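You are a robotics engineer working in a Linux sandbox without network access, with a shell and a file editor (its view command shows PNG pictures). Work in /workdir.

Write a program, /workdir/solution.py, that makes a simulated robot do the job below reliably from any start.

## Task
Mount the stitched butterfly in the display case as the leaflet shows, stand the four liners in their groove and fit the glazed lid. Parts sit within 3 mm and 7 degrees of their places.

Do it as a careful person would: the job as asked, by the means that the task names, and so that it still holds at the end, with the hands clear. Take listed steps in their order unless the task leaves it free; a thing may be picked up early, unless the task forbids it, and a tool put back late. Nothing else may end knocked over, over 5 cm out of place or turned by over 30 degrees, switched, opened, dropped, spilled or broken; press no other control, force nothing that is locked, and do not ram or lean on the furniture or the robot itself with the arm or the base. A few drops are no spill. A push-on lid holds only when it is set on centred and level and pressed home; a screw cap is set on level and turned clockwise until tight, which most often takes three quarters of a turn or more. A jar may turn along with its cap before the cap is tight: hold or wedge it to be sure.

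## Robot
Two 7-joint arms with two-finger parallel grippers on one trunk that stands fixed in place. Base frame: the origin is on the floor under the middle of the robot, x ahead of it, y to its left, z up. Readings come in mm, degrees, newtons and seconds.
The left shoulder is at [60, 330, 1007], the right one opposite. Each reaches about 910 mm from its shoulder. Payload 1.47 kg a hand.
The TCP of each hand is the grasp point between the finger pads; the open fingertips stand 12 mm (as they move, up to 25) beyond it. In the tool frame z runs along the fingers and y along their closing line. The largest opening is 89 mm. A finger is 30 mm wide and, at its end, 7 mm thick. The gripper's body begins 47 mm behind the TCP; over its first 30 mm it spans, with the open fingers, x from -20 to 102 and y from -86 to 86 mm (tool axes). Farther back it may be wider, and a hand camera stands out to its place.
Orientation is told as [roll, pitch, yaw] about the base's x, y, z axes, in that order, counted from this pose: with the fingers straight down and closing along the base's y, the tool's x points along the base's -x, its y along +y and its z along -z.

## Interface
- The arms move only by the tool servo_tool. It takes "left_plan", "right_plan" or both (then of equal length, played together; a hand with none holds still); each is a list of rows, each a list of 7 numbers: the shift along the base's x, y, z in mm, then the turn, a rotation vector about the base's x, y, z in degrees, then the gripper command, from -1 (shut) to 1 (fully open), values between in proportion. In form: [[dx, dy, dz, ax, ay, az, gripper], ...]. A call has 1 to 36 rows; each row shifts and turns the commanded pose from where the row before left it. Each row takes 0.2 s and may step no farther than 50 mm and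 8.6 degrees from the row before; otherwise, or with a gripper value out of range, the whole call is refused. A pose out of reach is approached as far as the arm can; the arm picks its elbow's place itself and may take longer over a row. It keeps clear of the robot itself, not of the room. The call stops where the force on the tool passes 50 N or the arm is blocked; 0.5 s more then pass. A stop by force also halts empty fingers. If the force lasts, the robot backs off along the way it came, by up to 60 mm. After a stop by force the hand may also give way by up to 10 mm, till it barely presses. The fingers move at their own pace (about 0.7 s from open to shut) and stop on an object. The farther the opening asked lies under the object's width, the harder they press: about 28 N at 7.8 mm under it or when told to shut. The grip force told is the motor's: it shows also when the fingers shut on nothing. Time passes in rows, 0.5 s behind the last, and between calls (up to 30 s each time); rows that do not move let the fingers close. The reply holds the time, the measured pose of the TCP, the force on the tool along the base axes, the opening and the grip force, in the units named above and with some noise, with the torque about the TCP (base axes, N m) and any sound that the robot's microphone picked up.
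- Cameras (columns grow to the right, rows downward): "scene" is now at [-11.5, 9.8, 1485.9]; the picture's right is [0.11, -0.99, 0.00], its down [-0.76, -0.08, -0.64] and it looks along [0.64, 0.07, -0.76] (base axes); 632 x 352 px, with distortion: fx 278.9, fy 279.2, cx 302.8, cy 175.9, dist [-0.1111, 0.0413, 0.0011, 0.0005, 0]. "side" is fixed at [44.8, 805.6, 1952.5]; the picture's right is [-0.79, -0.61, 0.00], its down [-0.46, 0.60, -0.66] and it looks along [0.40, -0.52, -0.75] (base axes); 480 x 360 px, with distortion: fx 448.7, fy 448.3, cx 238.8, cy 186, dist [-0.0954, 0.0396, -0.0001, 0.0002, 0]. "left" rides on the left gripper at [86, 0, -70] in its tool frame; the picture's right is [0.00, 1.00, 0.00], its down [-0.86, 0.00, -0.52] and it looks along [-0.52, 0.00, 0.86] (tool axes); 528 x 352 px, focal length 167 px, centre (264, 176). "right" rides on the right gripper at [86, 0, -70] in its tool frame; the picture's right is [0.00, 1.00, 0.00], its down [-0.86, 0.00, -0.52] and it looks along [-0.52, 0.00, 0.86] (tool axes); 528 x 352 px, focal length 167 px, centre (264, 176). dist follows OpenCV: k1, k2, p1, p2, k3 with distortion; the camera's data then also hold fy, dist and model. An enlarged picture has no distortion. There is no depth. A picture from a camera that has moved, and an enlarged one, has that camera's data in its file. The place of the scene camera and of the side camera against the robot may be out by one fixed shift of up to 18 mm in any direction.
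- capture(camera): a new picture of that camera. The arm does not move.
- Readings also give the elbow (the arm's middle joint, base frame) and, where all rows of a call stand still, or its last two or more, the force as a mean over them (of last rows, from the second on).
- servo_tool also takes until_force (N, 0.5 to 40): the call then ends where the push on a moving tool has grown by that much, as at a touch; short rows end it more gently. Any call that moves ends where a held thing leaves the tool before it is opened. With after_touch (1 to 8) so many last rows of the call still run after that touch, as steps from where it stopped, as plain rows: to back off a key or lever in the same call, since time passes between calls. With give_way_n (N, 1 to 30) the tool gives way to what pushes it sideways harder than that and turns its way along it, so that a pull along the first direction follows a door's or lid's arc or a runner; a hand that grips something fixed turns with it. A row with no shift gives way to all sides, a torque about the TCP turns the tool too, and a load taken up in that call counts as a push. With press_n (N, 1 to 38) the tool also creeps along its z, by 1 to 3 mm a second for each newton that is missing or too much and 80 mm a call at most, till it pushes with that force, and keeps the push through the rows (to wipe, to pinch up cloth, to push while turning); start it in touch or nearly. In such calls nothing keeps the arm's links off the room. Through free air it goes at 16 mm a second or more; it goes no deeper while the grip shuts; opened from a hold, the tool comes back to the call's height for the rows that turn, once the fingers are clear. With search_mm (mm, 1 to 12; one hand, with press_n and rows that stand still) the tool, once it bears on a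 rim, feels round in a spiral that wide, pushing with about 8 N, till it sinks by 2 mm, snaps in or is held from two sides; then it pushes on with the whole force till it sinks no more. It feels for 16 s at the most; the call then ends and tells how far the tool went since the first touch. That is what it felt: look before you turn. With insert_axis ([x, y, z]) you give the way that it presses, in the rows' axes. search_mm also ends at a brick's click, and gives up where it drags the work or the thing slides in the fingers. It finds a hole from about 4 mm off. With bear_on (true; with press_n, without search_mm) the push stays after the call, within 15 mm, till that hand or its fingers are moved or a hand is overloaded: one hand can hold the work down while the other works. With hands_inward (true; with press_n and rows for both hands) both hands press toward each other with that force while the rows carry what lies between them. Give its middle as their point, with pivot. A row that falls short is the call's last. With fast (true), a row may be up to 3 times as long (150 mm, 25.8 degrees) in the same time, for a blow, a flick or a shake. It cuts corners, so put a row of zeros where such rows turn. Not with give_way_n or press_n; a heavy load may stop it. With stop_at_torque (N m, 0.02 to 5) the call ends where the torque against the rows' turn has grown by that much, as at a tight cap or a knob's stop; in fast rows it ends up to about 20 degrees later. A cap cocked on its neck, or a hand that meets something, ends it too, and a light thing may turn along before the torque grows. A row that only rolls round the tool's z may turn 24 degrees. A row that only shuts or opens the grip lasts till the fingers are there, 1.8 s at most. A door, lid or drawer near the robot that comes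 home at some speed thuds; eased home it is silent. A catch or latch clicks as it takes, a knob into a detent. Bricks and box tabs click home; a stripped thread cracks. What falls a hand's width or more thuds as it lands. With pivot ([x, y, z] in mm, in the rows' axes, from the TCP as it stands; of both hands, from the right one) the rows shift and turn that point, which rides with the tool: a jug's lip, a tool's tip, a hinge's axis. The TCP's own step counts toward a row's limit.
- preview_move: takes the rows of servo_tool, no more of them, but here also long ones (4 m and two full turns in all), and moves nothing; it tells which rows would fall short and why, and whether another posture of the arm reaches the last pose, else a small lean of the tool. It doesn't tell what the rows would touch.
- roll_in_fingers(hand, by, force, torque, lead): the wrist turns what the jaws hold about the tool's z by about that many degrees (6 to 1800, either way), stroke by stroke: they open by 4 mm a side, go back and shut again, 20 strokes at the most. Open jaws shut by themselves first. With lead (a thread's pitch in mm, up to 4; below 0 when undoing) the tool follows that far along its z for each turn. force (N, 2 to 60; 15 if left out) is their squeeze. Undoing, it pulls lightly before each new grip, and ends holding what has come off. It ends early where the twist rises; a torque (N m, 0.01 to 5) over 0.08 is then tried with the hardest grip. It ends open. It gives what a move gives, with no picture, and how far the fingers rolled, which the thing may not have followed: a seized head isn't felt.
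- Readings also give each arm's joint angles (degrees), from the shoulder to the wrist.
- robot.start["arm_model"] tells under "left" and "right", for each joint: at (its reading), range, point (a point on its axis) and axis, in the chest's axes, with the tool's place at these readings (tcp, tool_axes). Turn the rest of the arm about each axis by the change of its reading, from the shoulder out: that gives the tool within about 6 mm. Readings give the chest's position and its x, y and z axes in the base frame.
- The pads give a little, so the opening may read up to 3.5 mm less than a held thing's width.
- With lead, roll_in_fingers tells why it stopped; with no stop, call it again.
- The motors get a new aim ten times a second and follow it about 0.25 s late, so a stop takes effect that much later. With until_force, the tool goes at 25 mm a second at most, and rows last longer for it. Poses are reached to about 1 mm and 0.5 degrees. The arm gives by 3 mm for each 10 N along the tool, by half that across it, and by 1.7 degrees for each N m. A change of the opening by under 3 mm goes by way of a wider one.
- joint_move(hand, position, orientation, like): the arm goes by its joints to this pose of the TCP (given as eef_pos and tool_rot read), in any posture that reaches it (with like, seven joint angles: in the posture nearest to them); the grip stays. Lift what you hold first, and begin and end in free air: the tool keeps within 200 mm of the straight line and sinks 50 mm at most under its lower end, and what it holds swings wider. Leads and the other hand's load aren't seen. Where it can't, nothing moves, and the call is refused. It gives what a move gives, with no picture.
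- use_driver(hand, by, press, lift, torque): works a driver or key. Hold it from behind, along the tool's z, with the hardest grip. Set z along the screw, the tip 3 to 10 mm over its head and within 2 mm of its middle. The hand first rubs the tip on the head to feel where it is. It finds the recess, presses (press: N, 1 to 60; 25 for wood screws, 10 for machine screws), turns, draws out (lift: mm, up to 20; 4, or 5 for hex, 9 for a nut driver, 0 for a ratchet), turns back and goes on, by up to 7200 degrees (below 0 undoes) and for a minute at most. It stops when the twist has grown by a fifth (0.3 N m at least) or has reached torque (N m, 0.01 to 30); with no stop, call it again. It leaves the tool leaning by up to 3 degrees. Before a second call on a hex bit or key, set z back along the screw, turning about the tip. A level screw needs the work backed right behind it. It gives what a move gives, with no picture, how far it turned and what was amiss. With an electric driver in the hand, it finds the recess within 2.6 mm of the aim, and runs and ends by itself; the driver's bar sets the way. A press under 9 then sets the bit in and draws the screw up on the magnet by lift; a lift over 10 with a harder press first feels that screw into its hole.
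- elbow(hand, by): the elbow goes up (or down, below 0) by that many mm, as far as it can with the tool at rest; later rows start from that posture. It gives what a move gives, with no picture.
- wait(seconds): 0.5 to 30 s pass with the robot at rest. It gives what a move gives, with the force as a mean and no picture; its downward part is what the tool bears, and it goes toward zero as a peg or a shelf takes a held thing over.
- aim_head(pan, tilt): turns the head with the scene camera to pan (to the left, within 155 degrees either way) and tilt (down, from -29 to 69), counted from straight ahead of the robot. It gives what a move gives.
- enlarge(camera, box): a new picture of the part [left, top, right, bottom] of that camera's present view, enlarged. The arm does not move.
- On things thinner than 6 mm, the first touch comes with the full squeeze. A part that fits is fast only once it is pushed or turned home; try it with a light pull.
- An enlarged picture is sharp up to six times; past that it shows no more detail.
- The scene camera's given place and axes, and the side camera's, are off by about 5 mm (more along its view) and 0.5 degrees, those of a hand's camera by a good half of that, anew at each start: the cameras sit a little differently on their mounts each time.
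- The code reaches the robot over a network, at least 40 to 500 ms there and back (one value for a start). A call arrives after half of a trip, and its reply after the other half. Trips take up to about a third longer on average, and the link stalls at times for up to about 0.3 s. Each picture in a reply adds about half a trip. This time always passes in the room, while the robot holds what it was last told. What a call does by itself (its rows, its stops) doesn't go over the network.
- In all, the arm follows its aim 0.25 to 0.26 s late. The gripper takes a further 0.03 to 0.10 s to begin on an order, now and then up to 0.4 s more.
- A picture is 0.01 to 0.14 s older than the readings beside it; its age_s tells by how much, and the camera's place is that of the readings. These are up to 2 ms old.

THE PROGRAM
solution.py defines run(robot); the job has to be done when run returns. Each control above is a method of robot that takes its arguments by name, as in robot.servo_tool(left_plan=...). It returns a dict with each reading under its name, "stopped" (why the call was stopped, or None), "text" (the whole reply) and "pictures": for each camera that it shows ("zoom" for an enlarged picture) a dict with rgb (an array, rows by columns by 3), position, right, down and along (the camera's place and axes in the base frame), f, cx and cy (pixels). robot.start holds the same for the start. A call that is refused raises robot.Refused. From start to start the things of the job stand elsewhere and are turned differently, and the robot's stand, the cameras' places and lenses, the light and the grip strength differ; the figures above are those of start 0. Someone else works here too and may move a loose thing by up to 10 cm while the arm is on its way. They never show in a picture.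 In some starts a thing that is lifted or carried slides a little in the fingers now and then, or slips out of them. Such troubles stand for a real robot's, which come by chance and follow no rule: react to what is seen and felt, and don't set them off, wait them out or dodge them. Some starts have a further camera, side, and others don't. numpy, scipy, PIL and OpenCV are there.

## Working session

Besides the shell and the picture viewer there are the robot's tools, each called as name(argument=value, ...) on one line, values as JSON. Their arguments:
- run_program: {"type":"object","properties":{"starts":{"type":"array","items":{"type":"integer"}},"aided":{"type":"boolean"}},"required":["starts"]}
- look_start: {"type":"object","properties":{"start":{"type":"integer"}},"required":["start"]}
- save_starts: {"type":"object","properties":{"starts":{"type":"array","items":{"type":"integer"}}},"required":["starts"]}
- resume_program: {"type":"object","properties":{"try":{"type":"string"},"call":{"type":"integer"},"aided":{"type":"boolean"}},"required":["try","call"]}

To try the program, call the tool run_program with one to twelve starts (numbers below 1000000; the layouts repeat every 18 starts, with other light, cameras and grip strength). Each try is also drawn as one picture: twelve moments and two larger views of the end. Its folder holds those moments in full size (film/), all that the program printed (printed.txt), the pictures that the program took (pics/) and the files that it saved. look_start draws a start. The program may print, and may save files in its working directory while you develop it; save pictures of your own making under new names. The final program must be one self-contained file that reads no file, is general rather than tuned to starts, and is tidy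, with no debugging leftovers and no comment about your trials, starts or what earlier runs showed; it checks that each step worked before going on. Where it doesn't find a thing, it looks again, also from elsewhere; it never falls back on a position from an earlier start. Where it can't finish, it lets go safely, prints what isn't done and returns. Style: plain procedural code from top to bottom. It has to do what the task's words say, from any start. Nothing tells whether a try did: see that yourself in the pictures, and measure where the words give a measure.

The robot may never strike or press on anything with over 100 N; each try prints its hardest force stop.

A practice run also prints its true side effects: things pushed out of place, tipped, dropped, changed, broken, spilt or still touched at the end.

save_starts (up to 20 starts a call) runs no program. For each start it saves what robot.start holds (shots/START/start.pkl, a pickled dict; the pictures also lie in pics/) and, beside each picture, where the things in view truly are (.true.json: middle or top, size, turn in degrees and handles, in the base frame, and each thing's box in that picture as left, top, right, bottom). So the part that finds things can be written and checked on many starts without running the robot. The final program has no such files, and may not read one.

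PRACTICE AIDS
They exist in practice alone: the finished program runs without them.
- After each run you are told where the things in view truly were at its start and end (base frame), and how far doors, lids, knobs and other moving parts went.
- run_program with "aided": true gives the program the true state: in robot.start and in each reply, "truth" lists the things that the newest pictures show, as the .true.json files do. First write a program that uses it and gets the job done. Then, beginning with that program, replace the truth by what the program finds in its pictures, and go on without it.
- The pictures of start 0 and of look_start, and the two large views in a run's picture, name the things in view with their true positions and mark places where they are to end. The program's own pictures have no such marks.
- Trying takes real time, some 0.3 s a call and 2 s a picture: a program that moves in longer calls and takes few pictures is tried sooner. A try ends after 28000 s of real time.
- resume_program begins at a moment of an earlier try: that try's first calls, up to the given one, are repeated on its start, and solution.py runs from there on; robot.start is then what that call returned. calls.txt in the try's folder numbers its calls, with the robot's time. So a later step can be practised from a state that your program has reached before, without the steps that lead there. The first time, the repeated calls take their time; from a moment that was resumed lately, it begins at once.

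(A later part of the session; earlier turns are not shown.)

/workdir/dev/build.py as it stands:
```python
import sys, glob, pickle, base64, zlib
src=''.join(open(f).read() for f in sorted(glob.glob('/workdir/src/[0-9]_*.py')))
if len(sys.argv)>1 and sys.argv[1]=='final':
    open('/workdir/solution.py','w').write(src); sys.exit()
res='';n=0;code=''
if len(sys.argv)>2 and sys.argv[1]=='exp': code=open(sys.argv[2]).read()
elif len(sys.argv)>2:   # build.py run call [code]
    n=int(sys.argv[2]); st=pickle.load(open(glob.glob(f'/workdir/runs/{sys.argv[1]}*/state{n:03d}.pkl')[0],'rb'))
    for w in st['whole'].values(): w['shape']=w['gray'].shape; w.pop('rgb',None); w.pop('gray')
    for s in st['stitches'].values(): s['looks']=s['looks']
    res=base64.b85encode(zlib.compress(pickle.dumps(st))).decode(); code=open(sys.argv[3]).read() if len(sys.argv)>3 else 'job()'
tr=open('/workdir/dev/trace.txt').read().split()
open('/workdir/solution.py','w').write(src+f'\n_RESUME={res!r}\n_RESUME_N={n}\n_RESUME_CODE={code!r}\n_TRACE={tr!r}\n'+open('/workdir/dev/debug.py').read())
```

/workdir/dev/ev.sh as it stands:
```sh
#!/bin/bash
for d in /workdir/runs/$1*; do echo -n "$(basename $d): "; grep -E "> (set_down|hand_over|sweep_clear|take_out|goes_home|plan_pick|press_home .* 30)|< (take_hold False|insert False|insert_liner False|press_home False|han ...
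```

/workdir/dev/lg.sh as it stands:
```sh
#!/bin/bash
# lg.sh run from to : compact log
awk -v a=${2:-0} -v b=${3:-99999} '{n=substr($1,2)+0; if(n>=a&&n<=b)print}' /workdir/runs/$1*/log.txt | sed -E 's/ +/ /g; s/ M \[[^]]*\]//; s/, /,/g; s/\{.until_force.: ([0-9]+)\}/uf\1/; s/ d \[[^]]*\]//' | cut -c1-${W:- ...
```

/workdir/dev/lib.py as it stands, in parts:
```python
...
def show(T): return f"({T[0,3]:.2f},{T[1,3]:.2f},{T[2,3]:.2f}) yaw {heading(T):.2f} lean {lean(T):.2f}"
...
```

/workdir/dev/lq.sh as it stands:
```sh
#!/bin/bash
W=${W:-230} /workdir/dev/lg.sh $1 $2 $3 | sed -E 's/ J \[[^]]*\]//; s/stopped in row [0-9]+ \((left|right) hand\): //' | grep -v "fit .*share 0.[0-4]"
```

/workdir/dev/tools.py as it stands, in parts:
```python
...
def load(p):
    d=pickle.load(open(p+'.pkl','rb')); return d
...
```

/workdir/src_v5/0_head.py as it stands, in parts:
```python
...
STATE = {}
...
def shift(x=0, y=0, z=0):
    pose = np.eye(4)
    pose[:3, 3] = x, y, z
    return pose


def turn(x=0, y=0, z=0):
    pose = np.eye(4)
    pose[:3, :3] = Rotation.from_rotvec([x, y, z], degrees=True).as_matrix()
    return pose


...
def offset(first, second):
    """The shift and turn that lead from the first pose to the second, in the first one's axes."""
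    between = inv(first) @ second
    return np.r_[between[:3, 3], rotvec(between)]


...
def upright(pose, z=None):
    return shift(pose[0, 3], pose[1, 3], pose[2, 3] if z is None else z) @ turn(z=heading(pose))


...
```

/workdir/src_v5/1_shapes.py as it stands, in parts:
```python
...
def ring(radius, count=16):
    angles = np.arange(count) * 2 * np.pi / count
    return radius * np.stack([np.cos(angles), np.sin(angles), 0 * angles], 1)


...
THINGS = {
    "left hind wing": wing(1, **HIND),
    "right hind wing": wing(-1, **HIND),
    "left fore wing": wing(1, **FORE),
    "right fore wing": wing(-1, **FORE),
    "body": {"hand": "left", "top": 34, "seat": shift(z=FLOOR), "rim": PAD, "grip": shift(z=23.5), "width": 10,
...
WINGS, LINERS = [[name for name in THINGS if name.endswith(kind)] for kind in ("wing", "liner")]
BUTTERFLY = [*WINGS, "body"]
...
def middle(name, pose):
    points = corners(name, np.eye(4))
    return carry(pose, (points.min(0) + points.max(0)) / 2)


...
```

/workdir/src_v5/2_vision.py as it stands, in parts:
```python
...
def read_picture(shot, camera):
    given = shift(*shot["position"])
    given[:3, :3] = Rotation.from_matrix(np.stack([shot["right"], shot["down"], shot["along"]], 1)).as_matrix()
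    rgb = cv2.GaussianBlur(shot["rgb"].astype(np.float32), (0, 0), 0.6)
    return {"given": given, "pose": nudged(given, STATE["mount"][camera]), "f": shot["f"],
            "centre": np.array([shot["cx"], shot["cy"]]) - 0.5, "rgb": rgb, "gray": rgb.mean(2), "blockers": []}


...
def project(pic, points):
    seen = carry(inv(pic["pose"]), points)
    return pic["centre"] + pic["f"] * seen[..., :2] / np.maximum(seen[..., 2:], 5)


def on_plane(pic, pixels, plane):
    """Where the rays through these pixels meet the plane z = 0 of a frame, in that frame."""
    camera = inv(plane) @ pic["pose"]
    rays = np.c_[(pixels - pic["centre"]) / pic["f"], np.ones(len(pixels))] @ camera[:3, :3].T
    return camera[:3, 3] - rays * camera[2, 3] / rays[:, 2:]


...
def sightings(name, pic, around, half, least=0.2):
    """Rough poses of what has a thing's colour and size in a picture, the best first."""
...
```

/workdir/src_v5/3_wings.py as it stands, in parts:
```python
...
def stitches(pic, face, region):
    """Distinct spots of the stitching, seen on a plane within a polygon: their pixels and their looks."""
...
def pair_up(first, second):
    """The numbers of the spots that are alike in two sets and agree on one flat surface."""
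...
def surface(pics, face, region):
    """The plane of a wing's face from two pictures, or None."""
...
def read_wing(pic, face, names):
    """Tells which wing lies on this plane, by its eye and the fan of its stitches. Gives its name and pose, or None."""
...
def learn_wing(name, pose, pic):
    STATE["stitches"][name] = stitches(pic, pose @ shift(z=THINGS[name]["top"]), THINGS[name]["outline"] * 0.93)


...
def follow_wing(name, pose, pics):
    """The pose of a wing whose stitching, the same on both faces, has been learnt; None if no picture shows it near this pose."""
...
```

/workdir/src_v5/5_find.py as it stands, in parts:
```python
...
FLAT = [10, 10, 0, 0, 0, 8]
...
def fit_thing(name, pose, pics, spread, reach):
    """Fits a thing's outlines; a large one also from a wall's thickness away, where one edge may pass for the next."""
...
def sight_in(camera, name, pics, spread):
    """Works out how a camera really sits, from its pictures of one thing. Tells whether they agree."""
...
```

```bash
cd /workdir/dev; python3 build.py final; ./ev.sh 041; grep -E "< is_seated|> (is_seated|mount|look_over|take_out)" ../runs/041_start542/log.txt | paste -s | sed -E 's/\t\[[0-9]+\] +< is_seated/ =>/g; s/\t/\n/g' | cut -c1-120 | grep -E "mount|look_over|take_out|False|left hind" | head -70
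```

```text
041_start539: 
041_start542: 142 goes_home Lhind;142 press_home Lhind;305 press_home Lhind;308 press_home Rhind;311 press_home Lfore;314 press_home Rfore;343 take_out body;349 plan_pick body;358 hand_over body;371 hand_over body;385 set_down body;391 take_out Rfore;401 plan_pick Rfore;409 set_down Rfore;415 take_out Lfore;426 plan_pick Lfore;435 hand_over Lfore;449 hand_over Lfore;463 set_down Lfore;470 take_out Rhind;481 plan_pick Rhind;490 hand_over Rhind;503 hand_over Rhind;517 set_down Rhind;523 take_out Lhind;535 plan_pick Lhind;543 set_down Lhind;544 SLIP;557 plan_pick Lhind;599 goes_home Lhind;599 press_home Lhind;613 plan_pick Rhind;653 plan_pick Lfore;663 SLIP;664 insert False;665 set_down Lfore;680 plan_pick Lfore;719 plan_pick Rfore;755 plan_pick body;815 press_home Lhind;992 press_home Lhind;1021 take_out body;1028 plan_pick body;1037 hand_over body;1051 hand_over body;1065 set_down body;1068 SLIP;1071 take_out Rfore;1081 plan_pick Rfore;1092 set_down Rfore;1095 REACH;1098 take_out Lfore;1099 REACH;1112 plan_pick Lfore;1121 hand_over Lfore;1135 hand_over Lfore;1150 set_down Lfore;1157 take_out Rhind;1168 plan_pick Rhind;1177 hand_over Rhind;1191 hand_over Rhind;1206 set_down Rhind;1212 take_out Lhind;1223 plan_pick Lhind;1231 set_down Lhind;1248 plan_pick Lhind;1257 hand_over Lhind;1271 hand_over Lhind;1320 goes_home Lhind;1320 press_home Lhind;1334 plan_pick Rhind;1376 plan_pick Lfore;1415 plan_pick Rfore;1454 plan_pick body;1465 hand_over body;1533 press_home Lhind;
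041_start545: 
[102] > mount left hind wing
[127]  > is_seated left hind wing left => False [ 0.56  2.07  2.74  0.34 -0.01 -0.22]
[145] > mount right hind wing
[173] > mount left fore wing
[200] > mount right fore wing
[233] > mount body
[270] > look_over
[274]  > is_seated left hind wing left => False [ 0.5   0.03  4.19 -5.88  0.87  0.12]
[277]  > is_seated right hind wing left => False [-0.19 -0.4   0.81 -6.34 -0.53  0.29]
[280]  > is_seated left fore wing left => False [-0.72  0.69  1.32  1.56  7.55  0.18]
[283]  > is_seated right fore wing left => False [ 0.47 -0.    1.51  0.64 -7.    0.11]
[293]  > is_seated left hind wing left => False [ 0.74  0.64  3.96 -5.88  0.71  0.09]
[296]  > is_seated right hind wing left => False [-0.32 -0.29  1.11 -6.29 -0.17  0.23]
[299]  > is_seated left fore wing left => False [-0.59  0.75  1.78  1.76  7.13  0.12]
[302]  > is_seated right fore wing left => False [ 0.28  0.07  1.43  0.95 -6.66  0.06]
[321]  > is_seated left hind wing left => False [0.01 0.08 3.42 0.5  0.27 0.18]
[340]  > is_seated left hind wing left => False [ 0.34  0.72  2.96  0.58 -0.17  0.18]
[343]  > take_out body
[391]  > take_out right fore wing
[415]  > take_out left fore wing
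[470]  > take_out right hind wing
[523]  > take_out left hind wing
[546]  > mount left hind wing
[586]   > is_seated left hind wing left => False [ 0.12  1.6   2.48  0.23  0.05 -0.14]
[602]  > mount right hind wing
[641]  > mount left fore wing
[709]  > mount right fore wing
[749]  > mount body
[793]  > is_seated left hind wing left => False [ 0.31  0.78  3.26  0.6   0.14 -0.14]
[812]  > is_seated left hind wing left => False [ 0.59  1.14  3.19  0.46 -0.03 -0.18]
[822]  > is_seated left hind wing left => False [ 0.78  0.94  3.55  0.93 -0.63 -0.11]
[841]  > is_seated left hind wing left => False [ 0.81  1.36  3.25  0.67 -0.36 -0.1 ]
[844] > mount far liner
[874] > mount near liner
[902] > mount left liner
[932] > mount right liner
[963] > look_over
[970]  > is_seated left hind wing left => False [ 0.32  0.8   3.37  0.7  -0.27 -0.24]
[989]  > is_seated left hind wing left => False [ 0.49  1.12  3.34  0.37 -0.12 -0.22]
[999]  > is_seated left hind wing left => False [ 0.05  0.12  3.39  0.41 -0.24  0.03]
[1018]  > is_seated left hind wing left => False [-0.03  0.57  2.99  0.25  0.21 -0.02]
[1021]  > take_out body
[1071]  > take_out right fore wing
[1098]  > take_out left fore wing
[1157]  > take_out right hind wing
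[1212]  > take_out left hind wing
[1238]  > mount left hind wing
[1305]   > is_seated left hind wing left => False [-0.2   1.8   2.7   0.47  0.03  0.56]
[1323]  > mount right hind wing
[1364]  > mount left fore wing
[1404]  > mount right fore wing
[1448]  > mount body
[1511]  > is_seated left hind wing left => False [ 0.13  0.57  3.61  0.54  0.22 -0.03]
[1530]  > is_seated left hind wing left => False [ 0.36  1.    3.27  0.57 -0.33 -0.08]
[1540]  > is_seated left hind wing left => False [-0.12  0.67  3.39  0.39  0.54  0.03]
[1559]  > is_seated left hind wing left => False [ 0.15  1.15  3.13  0.4  -0.01 -0.09]
[1562] > mount lid
```

```bash
cd /workdir/dev; cat tools.py | head -60; for s in 542 539 545; do grep -E "identify_wing" ../runs/041_start$s/log.txt | head -12| cut -c1-150; done; W=200 ./lq.sh 041_start542 70 82; ls ../runs/040_start539/pics | grep png | sed -n 20,50p | tr '\n' ' '; sed -n 70,105p ../runs/040_start539/calls.txt | tr '\n' ';'; cat ../runs/040_start539/pics/$(ls ../runs/040_start539/pics | grep json | sed -n 30p)
```

```text
import numpy as np, cv2, pickle
from scipy.spatial.transform import Rotation as Rot
def load(p):
    d=pickle.load(open(p+'.pkl','rb')); return d
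def proj(pic,P):
    d=np.array(P,float)-pic['position']
    z=d@pic['along']; x=d@pic['right']/z; y=d@pic['down']/z
    k=pic.get('dist',[0]*5); r2=x*x+y*y; s=1+k[0]*r2+k[1]*r2*r2
    return np.stack([pic['cx']+pic['f']*x*s, pic['cy']+pic.get('fy',pic['f'])*y*s],-1)
def ray(pic,uv):
    uv=np.array(uv,float)
    return (uv[...,:1]-pic['cx'])/pic['f']*pic['right']+(uv[...,1:]-pic['cy'])/pic['f']*pic['down']+pic['along']
def onz(pic,uv,z):
    d=ray(pic,uv); t=(z-pic['position'][2])/d[...,2]; return pic['position']+d*t[...,None]
def rz(a): return Rot.from_euler('z',a,degrees=True).as_matrix()
def rect(pic,c,yaw,z,w,h,res):
    u,v=np.meshgrid((np.arange(int(w/res))+.5)*res-w/2,h/2-(np.arange(int(h/res))+.5)*res)
    P=np.stack([u,v,0*u],-1)@rz(yaw).T+[c[0],c[1],z]
    uv=proj(pic,P).astype(np.float32)-0.5
    return cv2.remap(np.ascontiguousarray(pic['rgb'][:,:,::-1]),uv[...,0],uv[...,1],cv2.INTER_LINEAR)
def grid(im,w,h,res,step=10):
    im=im.copy()
    for x in np.arange(-int(w/2/step)*step,w/2,step):
        p=int((x+w/2)/res); cv2.line(im,(p,0),(p,im.shape[0]),(0,200,0) if x else (0,0,255),1); cv2.putText(im,str(int(x)),(p+2,12),0,.35,(0,255,255))
    for y in np.arange(-int(h/2/step)*step,h/2,step):
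        p=int((h/2-y)/res); cv2.line(im,(0,p),(im.shape[1],p),(0,200,0) if y else (0,0,255),1); cv2.putText(im,str(int(y)),(2,p-2),0,.35,(0,255,255))
    return im
from scipy.optimize import least_squares
from scipy.ndimage import map_coordinates, gaussian_filter
def fix(pic,c):
    A=np.stack([pic['right'],pic['down'],pic['along']],1)
    u,_,vt=np.linalg.svd(A); A=u@vt
    B=A@Rot.from_rotvec(c[3:6],degrees=True).as_matrix()
    return {**pic,'position':pic['position']+A@c[:3],'right':B[:,0],'down':B[:,1],'along':B[:,2]}
def gray(pic): return pic['rgb'].astype(np.float32).mean(2)
def find_edges(pic,img,P,N,reach,sign):
    a=proj(pic,P); T=np.cross(N,[0,0,1.]); t=proj(pic,P+T*.1)-a; t/=np.linalg.norm(t,axis=1)[:,None]
    n=np.stack([t[:,1],-t[:,0]],1); b=proj(pic,P+N*.1)-a; s=(b*n).sum(1); n*=np.sign(s)[:,None]; sc=np.abs(s)*10
    k=np.linspace(-1,1,41)
    uv=a[:,None]+n[:,None]*(k[None,:,None]*(reach*sc)[:,None,None])
    def samp(q): return map_coordinates(img,[q[...,1]-.5,q[...,0]-.5],order=1,mode='nearest')
    g=sign*(samp(uv+n[:,None]*.7)-samp(uv-n[:,None]*.7))
    i=np.clip(g.argmax(1),1,39); r=np.arange(len(P))
    w=np.maximum(g-g.max(1)[:,None]*.6,0)*(np.abs(k[None]-k[i][:,None])*(reach*sc)[:,None]<2.5)
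    off=(w*k).sum(1)/(w.sum(1)+1e-9)*reach*sc
    ok=(a[:,0]>3)&(a[:,1]>3)&(a[:,0]<img.shape[1]-3)&(a[:,1]<img.shape[0]-3)&(g.max(1)>6)
    return a+n*off[:,None],n,ok
def rectpts(cx,cy,w,h,nw,nh,m=.8):
    P=[];N=[]
    for s in(-1,1):
        for t in np.linspace(-m,m,nw): P.append([cx+t*w/2,cy+s*h/2,0]);N.append([0,s,0])
        for t in np.linspace(-m,m,nh): P.append([cx+s*w/2,cy+t*h/2,0]);N.append([s,0,0])
    return np.array(P,float),np.array(N,float)
[73]   > identify_wing [left hind wing,right hind wing] (476.5,235.5,740.2|-180.0,0.0)
[77]   < identify_wing [right hind wing,(477.0,235.6,746.4|-90.4,0.7)] 
[79]   > identify_wing [left hind wing] (660.5,191.5,740.2|-45.0,0.0)
[83]   < identify_wing [left hind wing,(662.0,187.5,743.7|26.6,1.5)] 
[85]   > identify_wing [left fore wing,right fore wing] (564.5,115.5,740.2|-135.0,0.0)
[90]   < identify_wing [left fore wing,(563.3,116.8,746.4|-90.4,0.2)] 
[92]   > identify_wing [right fore wing] (566.5,217.5,740.2|-50.0,0.0)
[96]   < identify_wing [right fore wing,(566.4,216.5,746.0|-91.2,0.4)] 
[73]   > identify_wing [left hind wing,right hind wing] (396.1,184.7,740.1|-180.0,0.0)
[77]   < identify_wing [left hind wing,(392.3,190.5,746.8|-85.2,0.4)] 
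[79]   > identify_wing [right hind wing] (384.1,322.7,740.1|-180.0,0.0)
[83]   < identify_wing [right hind wing,(383.8,321.9,746.9|-85.0,0.3)] 
[85]   > identify_wing [left fore wing,right fore wing] (480.1,210.7,740.1|-135.0,0.0)
[89]   < identify_wing [left fore wing,(481.0,212.2,746.2|-84.8,0.1)] 
[91]   > identify_wing [right fore wing] (472.1,310.7,740.1|-35.0,0.0)
[95]   < identify_wing [right fore wing,(475.2,312.2,747.0|-86.6,1.0)] 
[73]   > identify_wing [left hind wing,right hind wing] (419.0,75.4,739.9|-180.0,0.0)
[77]   < identify_wing [left hind wing,(416.0,78.9,745.8|-88.2,0.2)] 
[79]   > identify_wing [right hind wing] (413.0,213.4,739.9|-180.0,0.0)
[83]   < identify_wing [right hind wing,(412.2,210.6,746.0|-88.0,0.4)] 
[85]   > identify_wing [left fore wing,right fore wing] (505.0,95.4,739.9|-130.0,0.0)
[89]   < identify_wing [left fore wing,(505.6,97.6,746.6|-88.0,0.2)] 
[91]   > identify_wing [right fore wing] (503.0,197.4,739.9|-35.0,0.0)
[95]   < identify_wing [right fore wing,(502.8,197.7,746.1|-88.6,0.4)] 
[70] . l 8 [ 81.2 -263.5 -102.1] g89 (441.4,177.9,917.7|-90.1,18.2) F [-0.5,0.5,-0.2] w 88.8 0.0
[71] fit board [71] (520.4,167.8,740.2|-90.7,0.0) share 1.00
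[71] < find_large (520.4,167.8,740.2|-90.7,0.0) 
[71] > find_part [left hind wing,right hind wing]
[72] . l 3 [ 45.2 -19.7 50.3] g89 (487.6,156.4,968.9|-90.0,17.8) F [0.4,-0.3,0.0] w 88.8 0.0
[73] > identify_wing [left hind wing,right hind wing] (476.5,235.5,740.2|-180.0,0.0)
[74] . l 7 [ -85.3 96.6 -134.5] g89 (401.7,252.7,833.7|-102.8,13.9) F [-0.1,0.2,0.1] w 88.8 0.1
[76] . l 4 [ 69.6 -15.3 13.5] g89 (472.5,238.4,849.0|-102.7,4.2) F [0.5,0.3,0.7] w 88.8 0.2
[77] < identify_wing [right hind wing,(477.0,235.6,746.4|-90.4,0.7)] 
[77] > find_part [left hind wing]
[78] . l 5 [ 14.1 -80.2 119. ] g89 (484.1,156.7,966.4|-89.9,18.0) F [0.3,0.0,1.0] w 88.8 0.0
[79] > identify_wing [left hind wing] (660.5,191.5,740.2|-45.0,0.0)
[80] . l 6 [ 102.3 52.6 -132. ] g89 (586.2,209.6,835.2|-102.9,14.1) F [0.2,0.6,0.3] w 88.8 0.2
[82] . l 4 [ 69.1 -16.2 12. ] g89 (657.5,194.1,846.8|-103.0,3.8) F [-0.1,0.0,0.8] w 88.8 0.0
069_zoom.png 075_zoom.png 078_zoom.png 080_zoom.png 083_zoom.png 086_zoom.png 089_zoom.png 091_zoom.png 093_zoom.png 095_zoom.png 098_zoom.png 1002_zoom.png 1005_zoom.png 100_zoom.png 1020_zoom.png 1021_zoom.png 1022_zoom.png 1024_zoom.png 1026_zoom.png 1028_zoom.png 102_zoom.png 1031_zoom.png 1032_zoom.png 1033_zoom.png 1034_zoom.png 1035_zoom.png 1036_zoom.png 1037_zoom.png 1038_zoom.png 1039_zoom.png 1040_zoom.png 70 119.9 s servo_tool;71 120.0 s enlarge;72 121.9 s servo_tool;73 121.9 s enlarge;74 124.4 s servo_tool;75 124.4 s enlarge;76 125.7 s servo_tool;77 125.8 s enlarge;78 128.2 s servo_tool;79 128.4 s enlarge;80 132.4 s servo_tool;81 132.4 s enlarge;82 133.9 s servo_tool;83 133.9 s enlarge;84 136.0 s servo_tool;85 136.1 s enlarge;86 138.0 s servo_tool;87 138.1 s enlarge;88 139.4 s servo_tool;89 139.5 s enlarge;90 141.2 s servo_tool;91 144.2 s joint_move;92 146.2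 s servo_tool;93 146.2 s enlarge;94 148.2 s servo_tool;95 148.2 s enlarge;96 149.4 s servo_tool;97 149.5 s enlarge;98 151.4 s servo_tool;99 151.4 s enlarge;100 153.8 s servo_tool;101 153.8 s enlarge;102 155.8 s servo_tool;103 155.9 s enlarge;104 160.4 s servo_tool;105 160.4 s enlarge;{"position": [536.3, 248.7, 1059.9], "right": [-0.0031, -1.0, 0.0003], "down": [-0.9749, 0.0032, 0.2226], "along": [-0.2226, 0.0003, -0.9749], "f": 271.6, "cx": 268.1, "cy": 257.2, "age_s": 0.09}
```

```bash
cd /workdir/dev; cat lib.py | head -40; python3 - <<'E'
import pickle,json,numpy as np
np.set_printoptions(precision=2,suppress=True)
for n in (75,77,81,83,88,90,94,96):
    try:
        p=pickle.load(open(f'../runs/041_start542/look{n:03d}.pkl','rb')); print(n,p['hand'][:3,3],p['pose'][:3,3],p['f'],p['centre'])
    except Exception as e: print(n,e)
import glob
for f in sorted(glob.glob('../runs/041_start542/pics/0[789]*.json')): print(f[-13:],open(f).read())
E
```

```text
import glob, pickle, os, sys
for _f in sorted(glob.glob('/workdir/src/[0-9]_*.py')): exec(compile(open(_f).read(),_f,'exec'))
np.set_printoptions(precision=2,suppress=True,linewidth=160)
STATE['mount']={k:np.zeros(6) for k in('left','right','scene')}
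def lp(path,cam='left'):
    d=pickle.load(open('/workdir/runs/'+path+'.pkl','rb')); p=read_picture(d,cam); p['r']=d.get('r'); p['raw']=d['rgb']; return p
def draw(pic,items,scale=1.5,marks=None):
    im=cv2.resize(np.ascontiguousarray(pic.get('raw',pic['rgb']).astype(np.uint8)[:,:,::-1]),None,fx=scale,fy=scale,interpolation=cv2.INTER_CUBIC)
    for shape,pose in items:
        for s in shape:
            _,c,_=hull(pic,carry(pose,s)); cv2.polylines(im,[(((c+.5)*scale-.5)*16).astype(np.int32)],True,(0,255,0),1,cv2.LINE_AA,4)
    for m in marks or []:
        for p in m['found']: cv2.circle(im,tuple((((p+.5)*scale-.5)).round().astype(int)),1,(0,0,255),-1)
    return im
def sheet(name,ims,cols,maxw=1600):
    H=max(i.shape[0] for i in ims); W=max(i.shape[1] for i in ims); rows=-(-len(ims)//cols)
    m=np.zeros((H*rows,W*cols,3),np.uint8)
    for k,im in enumerate(ims):
        if im.ndim==2: im=np.dstack([im]*3)
        m[k//cols*H:k//cols*H+im.shape[0],k%cols*W:k%cols*W+im.shape[1]]=im
    if m.shape[1]>maxw: s=maxw/m.shape[1]; m=cv2.resize(m,None,fx=s,fy=s,interpolation=cv2.INTER_AREA)
    cv2.imwrite('/workdir/pics/'+name+'.png',m)
def show(T): return f"({T[0,3]:.2f},{T[1,3]:.2f},{T[2,3]:.2f}) yaw {heading(T):.2f} lean {lean(T):.2f}"
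def u8(v): return np.nan_to_num(v).clip(0,255).astype(np.uint8)[:,:,::-1].copy()
def handpose(r,h):
    T=shift(*r[h+'_eef_pos']); T[:3,:3]=Rotation.from_euler('xyz',r[h+'_tool_rot'],degrees=True).as_matrix(); return T@turn(z=90)
def gridded(pic,T,half,step,every=5,crop=None):
    v=u8(plan_view(pic,T,plan_grid(half,step))); n=round(half/step); o=v.copy()
    for t in range(-int(half//every)*every,int(half)+1,every):
        k=int(round(n+t/step)); c=(0,0,255) if t==0 else (0,200,0); cv2.line(o,(k,0),(k,2*n),c,1); cv2.line(o,(0,k),(2*n,k),c,1)
    return cv2.addWeighted(v,.6,o,.4,0)
def fit_shape(make,g,gs,views,reaches,tone=-1,verbose=True):
    """views: list of [pose,pics,spread]"""
    g=np.array(g,float); n=len(g)
    for reach in reaches:
        S=make(g); V=np.vstack(S); D=np.stack([(np.vstack(make(g+e*1e-3))-V)/1e-3 for e in np.eye(n)],-1)
        starts=np.cumsum([0]+[len(s) for s in S])
        def dP(P):
            out=[]
            for q in P:
75 [403.   254.02 833.93] [467.08 238.78 917.52] 462.2 [267.6 371.8]
77 [474.37 239.46 848.93] [551.31 221.71 920.27] 649.1 [267.4 218.2]
81 [587.62 210.85 835.35] [651.48 195.76 919.12] 469.6 [266.3 370.7]
83 [658.89 195.07 846.7 ] [736.19 176.63 917.48] 646.8 [267.4 212.2]
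88 [Errno 2] No such file or directory: '../runs/041_start542/look088.pkl'
90 [560.41 119.42 854.95] [632.62  87.63 926.37] 630.6 [271.  222.6]
94 [495.1  235.81 841.96] [559.46 220.58 925.32] 467.1 [263.5 368.3]
96 [562.95 220.28 854.06] [640.1  202.51 925.18] 639.7 [271.2 217.6]
074_zoom.json {"position": [557.0, -73.2, 1005.0], "right": [0.8651, -0.5016, 0.002], "down": [-0.4678, -0.8052, 0.3644], "along": [-0.1812, -0.3162, -0.9312], "f": 282.1, "cx": 264.8, "cy": 296.9, "age_s": 0.035}
077_zoom.json {"position": [580.4, -91.9, 904.1], "right": [0.0037, -1.0, -0.0041], "down": [-0.8574, -0.0052, 0.5147], "along": [-0.5147, 0.0016, -0.8574], "f": 278.5, "cx": 264.8, "cy": 293.1, "age_s": 0.03}
080_zoom.json {"position": [548.4, -92.0, 945.1], "right": [-0.8657, -0.5007, 0.0034], "down": [-0.4723, 0.8187, 0.3265], "along": [-0.1663, 0.2811, -0.9451], "f": 267.5, "cx": 267.2, "cy": 281.6, "age_s": 0.026}
083_zoom.json {"position": [583.8, -31.3, 924.8], "right": [-0.8643, 0.503, -0.0001], "down": [0.4971, 0.8542, -0.1525], "along": [-0.0766, -0.1319, -0.9883], "f": 253.7, "cx": 267.0, "cy": 219.2, "age_s": 0.026}
086_zoom.json {"position": [-11.1, 0.1, 1485.7], "right": [0.0014, -1.0, 0.0], "down": [-0.7651, -0.0011, -0.644], "along": [0.644, 0.0009, -0.7651], "f": 1163.9, "cx": 200.1, "cy": 90.1, "age_s": 0.036}
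089_zoom.json {"position": [502.3, 178.0, 1010.5], "right": [-0.0014, -1.0, -0.002], "down": [-0.9745, 0.0009, 0.2245], "along": [-0.2245, 0.0023, -0.9745], "f": 252.2, "cx": 265.5, "cy": 265.5, "age_s": 0.036}
091_zoom.json {"position": [549.0, 157.1, 1061.1], "right": [0.0009, -1.0, -0.0], "down": [-0.9728, -0.0009, 0.2315], "along": [-0.2315, -0.0001, -0.9728], "f": 255.9, "cx": 269.4, "cy": 260.2, "age_s": 0.05}
093_zoom.json {"position": [467.6, 238.5, 921.6], "right": [-0.2187, -0.9758, -0.0036], "down": [-0.9321, 0.2079, 0.2965], "along": [-0.2885, 0.0683, -0.955], "f": 462.2, "cx": 268.1, "cy": 372.3, "age_s": 0.049}
095_zoom.json {"position": [552.5, 221.3, 924.2], "right": [-0.2193, -0.9756, 0.0016], "down": [-0.8698, 0.1963, 0.4527], "along": [-0.442, 0.098, -0.8916], "f": 649.1, "cx": 267.9, "cy": 218.7, "age_s": 0.042}
098_zoom.json {"position": [545.4, 157.3, 1059.0], "right": [0.0028, -1.0, 0.0004], "down": [-0.9736, -0.0026, 0.2283], "along": [-0.2283, -0.0011, -0.9736], "f": 253.0, "cx": 267.8, "cy": 262.2, "age_s": 0.054}
```

```bash
cd /workdir/dev; cat > rp.py <<'E'
from lib import *
import json
from PIL import Image
def loader(run):
    fs=sorted(glob.glob(f'../runs/{run}/pics/*_zoom.json'),key=lambda f:int(f.split('/')[-1].split('_')[0]))
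    calls=[int(l.split()[0]) for l in open(f'../runs/{run}/calls.txt') if l.strip().endswith('enlarge')]
    print(run,len(fs),len(calls))
    m=dict(zip(calls,fs))
    def get(n,cam='left'):
        d=json.load(open(m[n])); d['rgb']=np.array(Image.open(m[n][:-4]+'png').convert('RGB')); p=read_picture(d,cam); p['age']=d['age_s']; return p
    return get,m
E
python3 - <<'E'
from rp import *
for s,pairs,guesses in ((539,((75,77),(81,83),(87,89),(95,97)),((396,185),(384,322),(480,211),(472,311))),(545,None,((419,75),(413,213),(505,95),(503,197)))):
    st=pickle.load(open(sorted(glob.glob(f'../runs/041_start{s}/state1*.pkl'))[0],'rb')); STATE.update(st)
    get,m=loader(f'040_start{s}')
    if pairs is None:
        c=[n for n in m if 70<n<110]; print([(n,json.load(open(m[n]))['f'],json.load(open(m[n]))['position']) for n in c])
        c=[n for n in c if 400<json.load(open(m[n]))['f']<800]; pairs=list(zip(c[0:8:2],c[1:8:2]))
    for (a,b),g,name in zip(pairs,guesses,WINGS):
        pics=[get(a),get(b)]
        face=surface(pics,shift(*g,740+THINGS[name]['top']+3),ring(22))
        r=read_wing(pics[0],face,WINGS[:2] if 'hind' in name else WINGS[2:])
        print(s,a,b,[p['age'] for p in pics],r and (r[0],show(r[1])))
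E
```

```text
040_start539 382 382
539 75 77 [0.111, 0.085] ('left hind wing', '(392.63,190.46,747.24) yaw -85.40 lean 0.76')
539 81 83 [0.102, 0.106] ('right hind wing', '(383.43,322.25,746.30) yaw -85.00 lean 0.31')
539 87 89 [0.105, 0.102] ('left fore wing', '(481.19,212.09,747.73) yaw -84.60 lean 0.43')
539 95 97 [0.099, 0.093] ('right fore wing', '(474.47,312.25,746.90) yaw -86.80 lean 0.15')
040_start545 303 303
[(71, 1128.4, [-11.2, -0.1, 1485.7]), (73, 253.0, [440.2, 157.6, 1009.4]), (75, 258.1, [521.3, 149.1, 1059.7]), (77, 477.2, [402.4, 215.0, 922.8]), (79, 661.3, [483.7, 187.3, 922.7]), (81, 256.6, [523.0, 148.6, 1058.1]), (83, 478.5, [408.6, 81.2, 922.0]), (85, 663.8, [479.5, 31.5, 921.6]), (87, 259.3, [524.1, 148.3, 1059.6]), (89, 470.8, [490.1, 200.8, 928.2]), (91, 658.8, [572.8, 178.9, 929.9]), (93, 255.9, [522.4, 147.1, 1057.5]), (95, 482.4, [494.2, 100.9, 931.7]), (97, 658.8, [572.0, 63.0, 927.6]), (99, 258.9, [523.1, 149.4, 1059.5]), (101, 478.5, [406.9, 151.2, 921.8]), (103, 654.0, [430.8, 72.5, 924.4]), (105, 802.6, [506.9, 70.8, 867.3])]Traceback (most recent call last):
  File "<stdin>", line 11, in <module>
  File "/workdir/src/3_wings.py", line 48, in read_wing
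    gray = np.nan_to_num(plan_view(pic, face, grid)).min(2)
                         ~~~~~~~~~^^^^^^^^^^^^^^^^^
  File "/workdir/src/2_vision.py", line 41, in plan_view
    pixels = project(pic, carry(plane, grid)).astype(np.float32)
                          ~~~~~^^^^^^^^^^^^^
  File "/workdir/src/0_head.py", line 36, in carry
    return np.asarray(points, float) @ pose[:3, :3].T + pose[:3, 3]
                                       ~~~~^^^^^^^^
TypeError: 'NoneType' object is not subscriptable
```

```bash
cd /workdir/dev; timeout 500 python3 - <<'E'
from rp import *
import lib
for s,(a,b),g,name,rng in ((539,(95,97),(472,311),'right fore wing',(205,340)),(545,(83,85),(419,75),'left hind wing',(100,340))):
    st=pickle.load(open(sorted(glob.glob(f'../runs/041_start{s}/state1*.pkl'))[0],'rb')); STATE.update(st)
    get,m=loader(f'040_start{s}')
    pics=[get(a),get(b)]
    face=surface(pics,shift(*g,740+THINGS[name]['top']+3),ring(22))
    r=read_wing(pics[0],face,[name]); print(s,show(r[1]))
    learn_wing(*r,pics[0]); print(len(STATE['stitches'][name]['places']))
    case=STATE['at']['case']; STATE['mounted']=list(BUTTERFLY)
    for n in m:
        if rng[0]<n<rng[1] and n-1 in m and n+1 in m:
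            p=get(n)
            if p['f']<400: continue
            c=project(p,middle(name,case@THINGS[name]['seat']))
            if norm(c-[264,176])>70: continue
            c1=fit_thing('case',case,[get(n+1)],FLAT,10); case=c1[0]
            pose=follow_wing(name,case@THINGS[name]['seat'],[p])
            print(n,p['pose'][:3,3],'case',round(c1[1],2),None if pose is None else offset(case@THINGS[name]['seat'],pose))
E
```

```text
040_start539 382 382
539 (474.47,312.25,746.90) yaw -86.80 lean 0.15
340
262 [ 607.49 -112.    907.35] case 0.63 [-0.3   0.36  0.84  0.03 -0.17 -2.72]
323 [524.19  -1.04 953.38] case 0.99 [-0.6   0.1   1.08 -0.55  0.73 -1.42]
333 [551.42 -14.59 934.  ] case 0.96 [-0.69 -0.    1.01 -0.45  0.73 -1.57]
040_start545 303 303
545 (416.17,79.00,746.27) yaw -88.00 lean 0.30
544
132 [597.48 -91.92 891.97] case 0.94 [-0.48 -0.02  0.24 -0.06 -0.14  0.11]
282 [ 524.3  -103.66  942.02] case 1.0 [ 0.65  0.51  0.87  0.45 -1.61 -0.27]
301 [ 550.67 -114.58  921.2 ] case 1.0 [ 0.17  0.38  0.44 -0.04 -0.52 -0.24]
311 [ 525.4  -105.06  939.42] case 0.99 [ 0.18 -0.09  0.35  0.38 -0.97 -0.11]
330 [ 549.98 -115.58  921.89] case 1.0 [-0.07 -0.16  0.53  0.14 -0.26 -0.08]
```

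```bash
cd /workdir/dev; cat > rp2.py <<'E'
from rp import *
s=int(sys.argv[1])
(a,b),w,name,tests,cal={539:((95,97),93,'right fore wing',(323,333),(60,62,64,66)),545:((83,85),81,'left hind wing',(282,301),None)}[s]
st=pickle.load(open(sorted(glob.glob(f'../runs/041_start{s}/state1*.pkl'))[0],'rb')); STATE.update(st)
get,m=loader(f'040_start{s}')
if cal is None: cal=[n for n in m if n<71][-4:]
print(STATE['mount']['left'],STATE['table'],cal)
STATE['mount']['left']=np.zeros(6); STATE['mounted']=[]
print(sight_in('left','case',[get(n) for n in cal],[5,5,0,0,0,3]),STATE['mount']['left'])
pics=[get(a),get(b)]
gs=sightings(name,get(w),STATE['home'][name][:3,3],60)
STATE['mounted']=list(BUTTERFLY)
T=[(get(n),fit_thing('case',STATE['at']['case'],[get(n+1)],FLAT,10)[0]) for n in tests]
rng=np.random.default_rng(0)
for k in range(14):
    g=gs[0]@shift(*rng.normal(0,1.5,2))@turn(z=rng.normal(0,5)) if k else gs[0]
    face=surface(pics,g@shift(z=THINGS[name]['top']+3),ring(22))
    r=read_wing(pics[0],face,[name])
    if not r: print('none'); continue
    learn_wing(*r,pics[0])
    out=[follow_wing(name,c@THINGS[name]['seat'],[p]) for p,c in T]
    print(s,show(r[1]),[None if o is None else offset(c@THINGS[name]['seat'],o) for o,(p,c) in zip(out,T)],flush=True)
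E
(timeout 200 python3 rp2.py 539 > o0.txt 2>&1 &  timeout 200 python3 rp2.py 545 > o1.txt 2>&1; wait); cat o0.txt o1.txt | cut -c1-190
```

```text
040_start539 382 382
[  0.72  -2.53 -12.71   0.23   0.34  -0.74] 740.0999999999999 (60, 62, 64, 66)
True [  0.44  -2.66 -12.96   0.19   0.44  -0.91]
539 (474.61,312.64,750.20) yaw -87.00 lean 0.67 [array([-1.37, -0.16,  4.26,  0.18,  0.33, -1.85]), array([-1.44,  0.12,  4.24, -0.07,  0.95, -1.93])]
539 (474.95,312.71,750.53) yaw -86.80 lean 1.56 [array([-1.43, -0.16,  4.58,  0.37,  0.34, -1.65]), array([-1.53,  0.34,  4.48,  0.47,  1.08, -1.68])]
539 (474.71,312.71,750.42) yaw -86.99 lean 0.96 [array([-1.48, -0.29,  4.62,  0.03,  0.42, -1.83]), array([-1.5 ,  0.29,  4.41,  0.31,  1.01, -1.91])]
539 (474.49,312.51,749.81) yaw -86.92 lean 0.33 [array([-1.3 ,  0.01,  3.78,  0.38,  0.5 , -1.74]), array([-1.19,  0.15,  3.69, -0.01,  0.66, -1.81])]
539 (474.75,312.74,750.20) yaw -86.99 lean 1.05 [array([-1.35, -0.24,  4.35,  0.02,  0.27, -1.87]), array([-1.55,  0.34,  4.25,  0.39,  1.22, -1.91])]
539 (474.49,312.68,749.57) yaw -86.83 lean 0.50 [array([-1.16, -0.04,  3.52,  0.19,  0.37, -1.69]), array([-1.29,  0.29,  3.45,  0.32,  0.99, -1.74])]
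539 (474.75,312.72,749.98) yaw -86.98 lean 1.00 [array([-1.3 , -0.15,  4.08,  0.11,  0.32, -1.83]), array([-1.44,  0.31,  4.01,  0.34,  1.05, -1.88])]
539 (474.54,312.57,750.13) yaw -87.04 lean 0.44 [array([-1.47, -0.21,  4.3 ,  0.06,  0.55, -1.86]), array([-1.43,  0.32,  4.01,  0.35,  0.98, -1.95])]
539 (474.63,312.62,750.41) yaw -86.85 lean 0.78 [array([-1.33, -0.23,  4.43,  0.13,  0.19, -1.71]), array([-1.47,  0.19,  4.34,  0.14,  1.  , -1.74])]
539 (474.56,312.54,749.80) yaw -86.92 lean 0.47 [array([-1.24, -0.05,  3.8 ,  0.26,  0.37, -1.75]), array([-1.25,  0.16,  3.74,  0.03,  0.75, -1.81])]
539 (474.66,312.63,750.32) yaw -86.90 lean 0.83 [array([-1.38, -0.19,  4.4 ,  0.18,  0.34, -1.73]), array([-1.43,  0.19,  4.31,  0.13,  0.93, -1.79])]
539 (474.49,312.56,750.10) yaw -86.80 lean 0.43 [array([-1.06, -0.1 ,  3.89,  0.26, -0.11, -1.68]), array([-1.2 ,  0.07,  4.04, -0.1 ,  0.55, -1.7 ])]
539 (474.53,312.57,750.42) yaw -87.02 lean 0.49 [array([-1.42, -0.42,  4.66, -0.27,  0.29, -1.85]), array([-1.4 ,  0.13,  4.34, -0.05,  0.81, -1.93])]
539 (474.59,312.65,750.73) yaw -86.88 lean 0.75 [array([-1.44, -0.32,  4.77,  0.02,  0.27, -1.72]), array([-1.54,  0.18,  4.67,  0.11,  1.01, -1.79])]
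040_start545 303 303
[ 2.16 -1.55 -0.1   0.24  0.09 -0.09] 739.9 [60, 63, 66, 68]
True [ 2.32 -2.21 -0.26  0.08  0.14 -0.49]
545 (416.27,78.88,743.26) yaw -87.80 lean 0.03 [array([-0.02,  0.39, -2.71,  0.95, -1.13, -0.49]), array([-0.44, -0.39, -2.49,  0.14, -0.41, -0.42])]
545 (416.28,78.89,743.54) yaw -87.80 lean 0.05 [array([ 0.05,  0.29, -2.3 ,  0.44, -1.18, -0.45]), array([-0.4 , -0.31, -2.17,  0.08, -0.32, -0.39])]
545 (416.32,78.93,743.42) yaw -87.79 lean 0.04 [array([-0.2 ,  0.28, -2.56,  0.41, -0.65, -0.44]), array([-0.56, -0.37, -2.44,  0.01, -0.15, -0.4 ])]
545 (416.30,78.89,742.93) yaw -87.72 lean 0.08 [array([-0.17,  0.14, -3.16,  0.21, -0.91, -0.32]), array([-0.58, -0.5 , -2.81,  0.02, -0.26, -0.33])]
545 (416.36,78.93,743.28) yaw -87.79 lean 0.20 [array([-0.18,  0.22, -2.66,  0.29, -0.82, -0.43]), array([-0.56, -0.38, -2.45,  0.02, -0.25, -0.38])]
545 (416.46,78.88,742.59) yaw -88.03 lean 0.39 [array([-0.22,  0.24, -3.51,  0.48, -0.92, -0.68]), array([-0.66, -0.54, -3.18,  0.08, -0.3 , -0.64])]
545 (416.34,78.87,743.11) yaw -87.78 lean 0.15 [array([-0.21,  0.22, -2.98,  0.36, -0.67, -0.42]), array([-0.55, -0.5 , -2.69, -0.16, -0.23, -0.39])]
545 (416.30,78.87,743.22) yaw -87.84 lean 0.06 [array([ 0.06,  0.36, -2.7 ,  0.79, -1.34, -0.51]), array([-0.45, -0.45, -2.51, -0.07, -0.34, -0.43])]
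545 (416.32,78.91,743.41) yaw -87.84 lean 0.12 [array([-0.41,  0.25, -2.73,  0.39, -0.09, -0.47]), array([-0.53, -0.36, -2.43,  0.07, -0.23, -0.44])]
545 (416.27,78.87,742.92) yaw -87.72 lean 0.07 [array([-0.08,  0.19, -3.08,  0.46, -1.09, -0.37]), array([-0.52, -0.55, -2.83, -0.01, -0.39, -0.32])]
545 (416.30,78.87,743.36) yaw -87.90 lean 0.12 [array([-0.02,  0.15, -2.54,  0.15, -1.09, -0.53]), array([-0.44, -0.47, -2.43, -0.18, -0.39, -0.48])]
545 (416.30,78.94,743.18) yaw -88.00 lean 0.07 [array([-0.03,  0.28, -2.76,  0.54, -1.28, -0.68]), array([-0.61, -0.44, -2.67,  0.06, -0.18, -0.61])]
545 (416.29,78.88,743.42) yaw -87.82 lean 0.01 [array([ 0.08,  0.26, -2.55,  0.42, -1.32, -0.46]), array([-0.41, -0.33, -2.34,  0.14, -0.35, -0.45])]
545 (416.29,78.86,743.57) yaw -87.88 lean 0.06 [array([-0.1 ,  0.19, -2.46,  0.15, -0.72, -0.5 ]), array([-0.32, -0.32, -2.13,  0.01, -0.5 , -0.48])]
```

```bash
cd /workdir/dev; cat > rp3.py <<'E'
from rp import *
s=int(sys.argv[1])
(a,b),w,name,m2={539:((95,97),93,'right fore wing',[0.44,-2.66,-12.96,0.19,0.44,-0.91]),545:((83,85),81,'left hind wing',[ 2.32,-2.21,-0.26,0.08,0.14,-0.49])}[s]
st=pickle.load(open(sorted(glob.glob(f'../runs/041_start{s}/state1*.pkl'))[0],'rb')); STATE.update(st)
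get,m=loader(f'040_start{s}')
m1=STATE['mount']['left'].copy()
for mm in [m1,np.array(m2)]+[m1+e*(1 if k<3 else .2) for k,e in enumerate(np.eye(6))]:
    STATE['mount']['left']=mm
    pics=[get(a),get(b)]
    print(mm,[round(surface(pics,upright(STATE['home'][name],740)@turn(z=h)@shift(z=THINGS[name]['top']+3),ring(22))[2,3]-THINGS[name]['top'],1) for h in (0,45,90,135)])
print([p['pose'][:3,3] for p in pics])
face=surface(pics,upright(STATE['home'][name],740)@shift(z=THINGS[name]['top']+3),ring(22))
for mm in (m1,np.array(m2)):
    STATE['mount']['left']=mm; pics=[get(a),get(b)]
    f,g=[stitches(p,face,ring(22)) for p in pics]; o,t=pair_up(f,g)
    F=shift(*face[:2,3],746+THINGS[name]['top'])@turn(z=np.degrees(np.arctan2(*(pics[1]['pose']-pics[0]['pose'])[1::-1,3])))
    d=on_plane(pics[0],f['pixels'][o],F)-on_plane(pics[1],g['pixels'][t],F); print(len(o),d.mean(0),d.std(0))
E
(timeout 200 python3 rp3.py 539 > o0.txt 2>&1 &  timeout 200 python3 rp3.py 545 > o1.txt 2>&1; wait); cat o0.txt o1.txt | sed 's/np.float64//g' | cut -c1-190
```

```text
040_start539 382 382
[  0.72  -2.53 -12.71   0.23   0.34  -0.74] [(747.0), (748.8), (747.0), (748.8)]
[  0.44  -2.66 -12.96   0.19   0.44  -0.91] [(747.2), (749.5), (747.2), (749.5)]
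[  1.72  -2.53 -12.71   0.23   0.34  -0.74] [(747.0), (748.8), (747.0), (748.8)]
[  0.72  -1.53 -12.71   0.23   0.34  -0.74] [(747.3), (749.2), (747.3), (749.2)]
[  0.72  -2.53 -11.71   0.23   0.34  -0.74] [(746.4), (744.9), (746.4), (744.9)]
[  0.72  -2.53 -12.71   0.43   0.34  -0.74] [(746.8), (748.6), (746.8), (748.5)]
[  0.72  -2.53 -12.71   0.23   0.54  -0.74] [(747.0), (749.1), (747.0), (749.1)]
[  0.72  -2.53 -12.71   0.23   0.34  -0.54] [(747.0), (748.2), (747.0), (748.3)]
[array([466.46, 312.58, 940.93]), array([555.27, 307.46, 939.  ])]
135 [ 0.42  1.1  -0.  ] [0.1  0.13 0.  ]
120 [0.49 1.27 0.  ] [0.11 0.14 0.  ]
040_start545 303 303
[ 2.16 -1.55 -0.1   0.24  0.09 -0.09] [(746.3), (745.5), (746.3), (745.5)]
[ 2.32 -2.21 -0.26  0.08  0.14 -0.49] [(743.4), (745.5), (743.4), (745.5)]
[ 3.16 -1.55 -0.1   0.24  0.09 -0.09] [(746.3), (745.5), (746.3), (745.5)]
[ 2.16 -0.55 -0.1   0.24  0.09 -0.09] [(746.6), (745.8), (746.6), (745.8)]
[ 2.16 -1.55  0.9   0.24  0.09 -0.09] [(745.7), (744.9), (745.7), (744.9)]
[ 2.16 -1.55 -0.1   0.44  0.09 -0.09] [(746.1), (745.2), (746.1), (745.2)]
[ 2.16 -1.55 -0.1   0.24  0.29 -0.09] [(746.5), (745.5), (746.5), (745.5)]
[ 2.16 -1.55 -0.1   0.24  0.09  0.11] [(746.0), (745.5), (746.0), (745.6)]
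[array([408.58,  78.57, 921.64]), array([479.41,  28.92, 920.97])]
260 [-0.2   0.74  0.  ] [0.11 0.06 0.  ]
259 [-0.17  1.11  0.  ] [0.11 0.05 0.  ]
```

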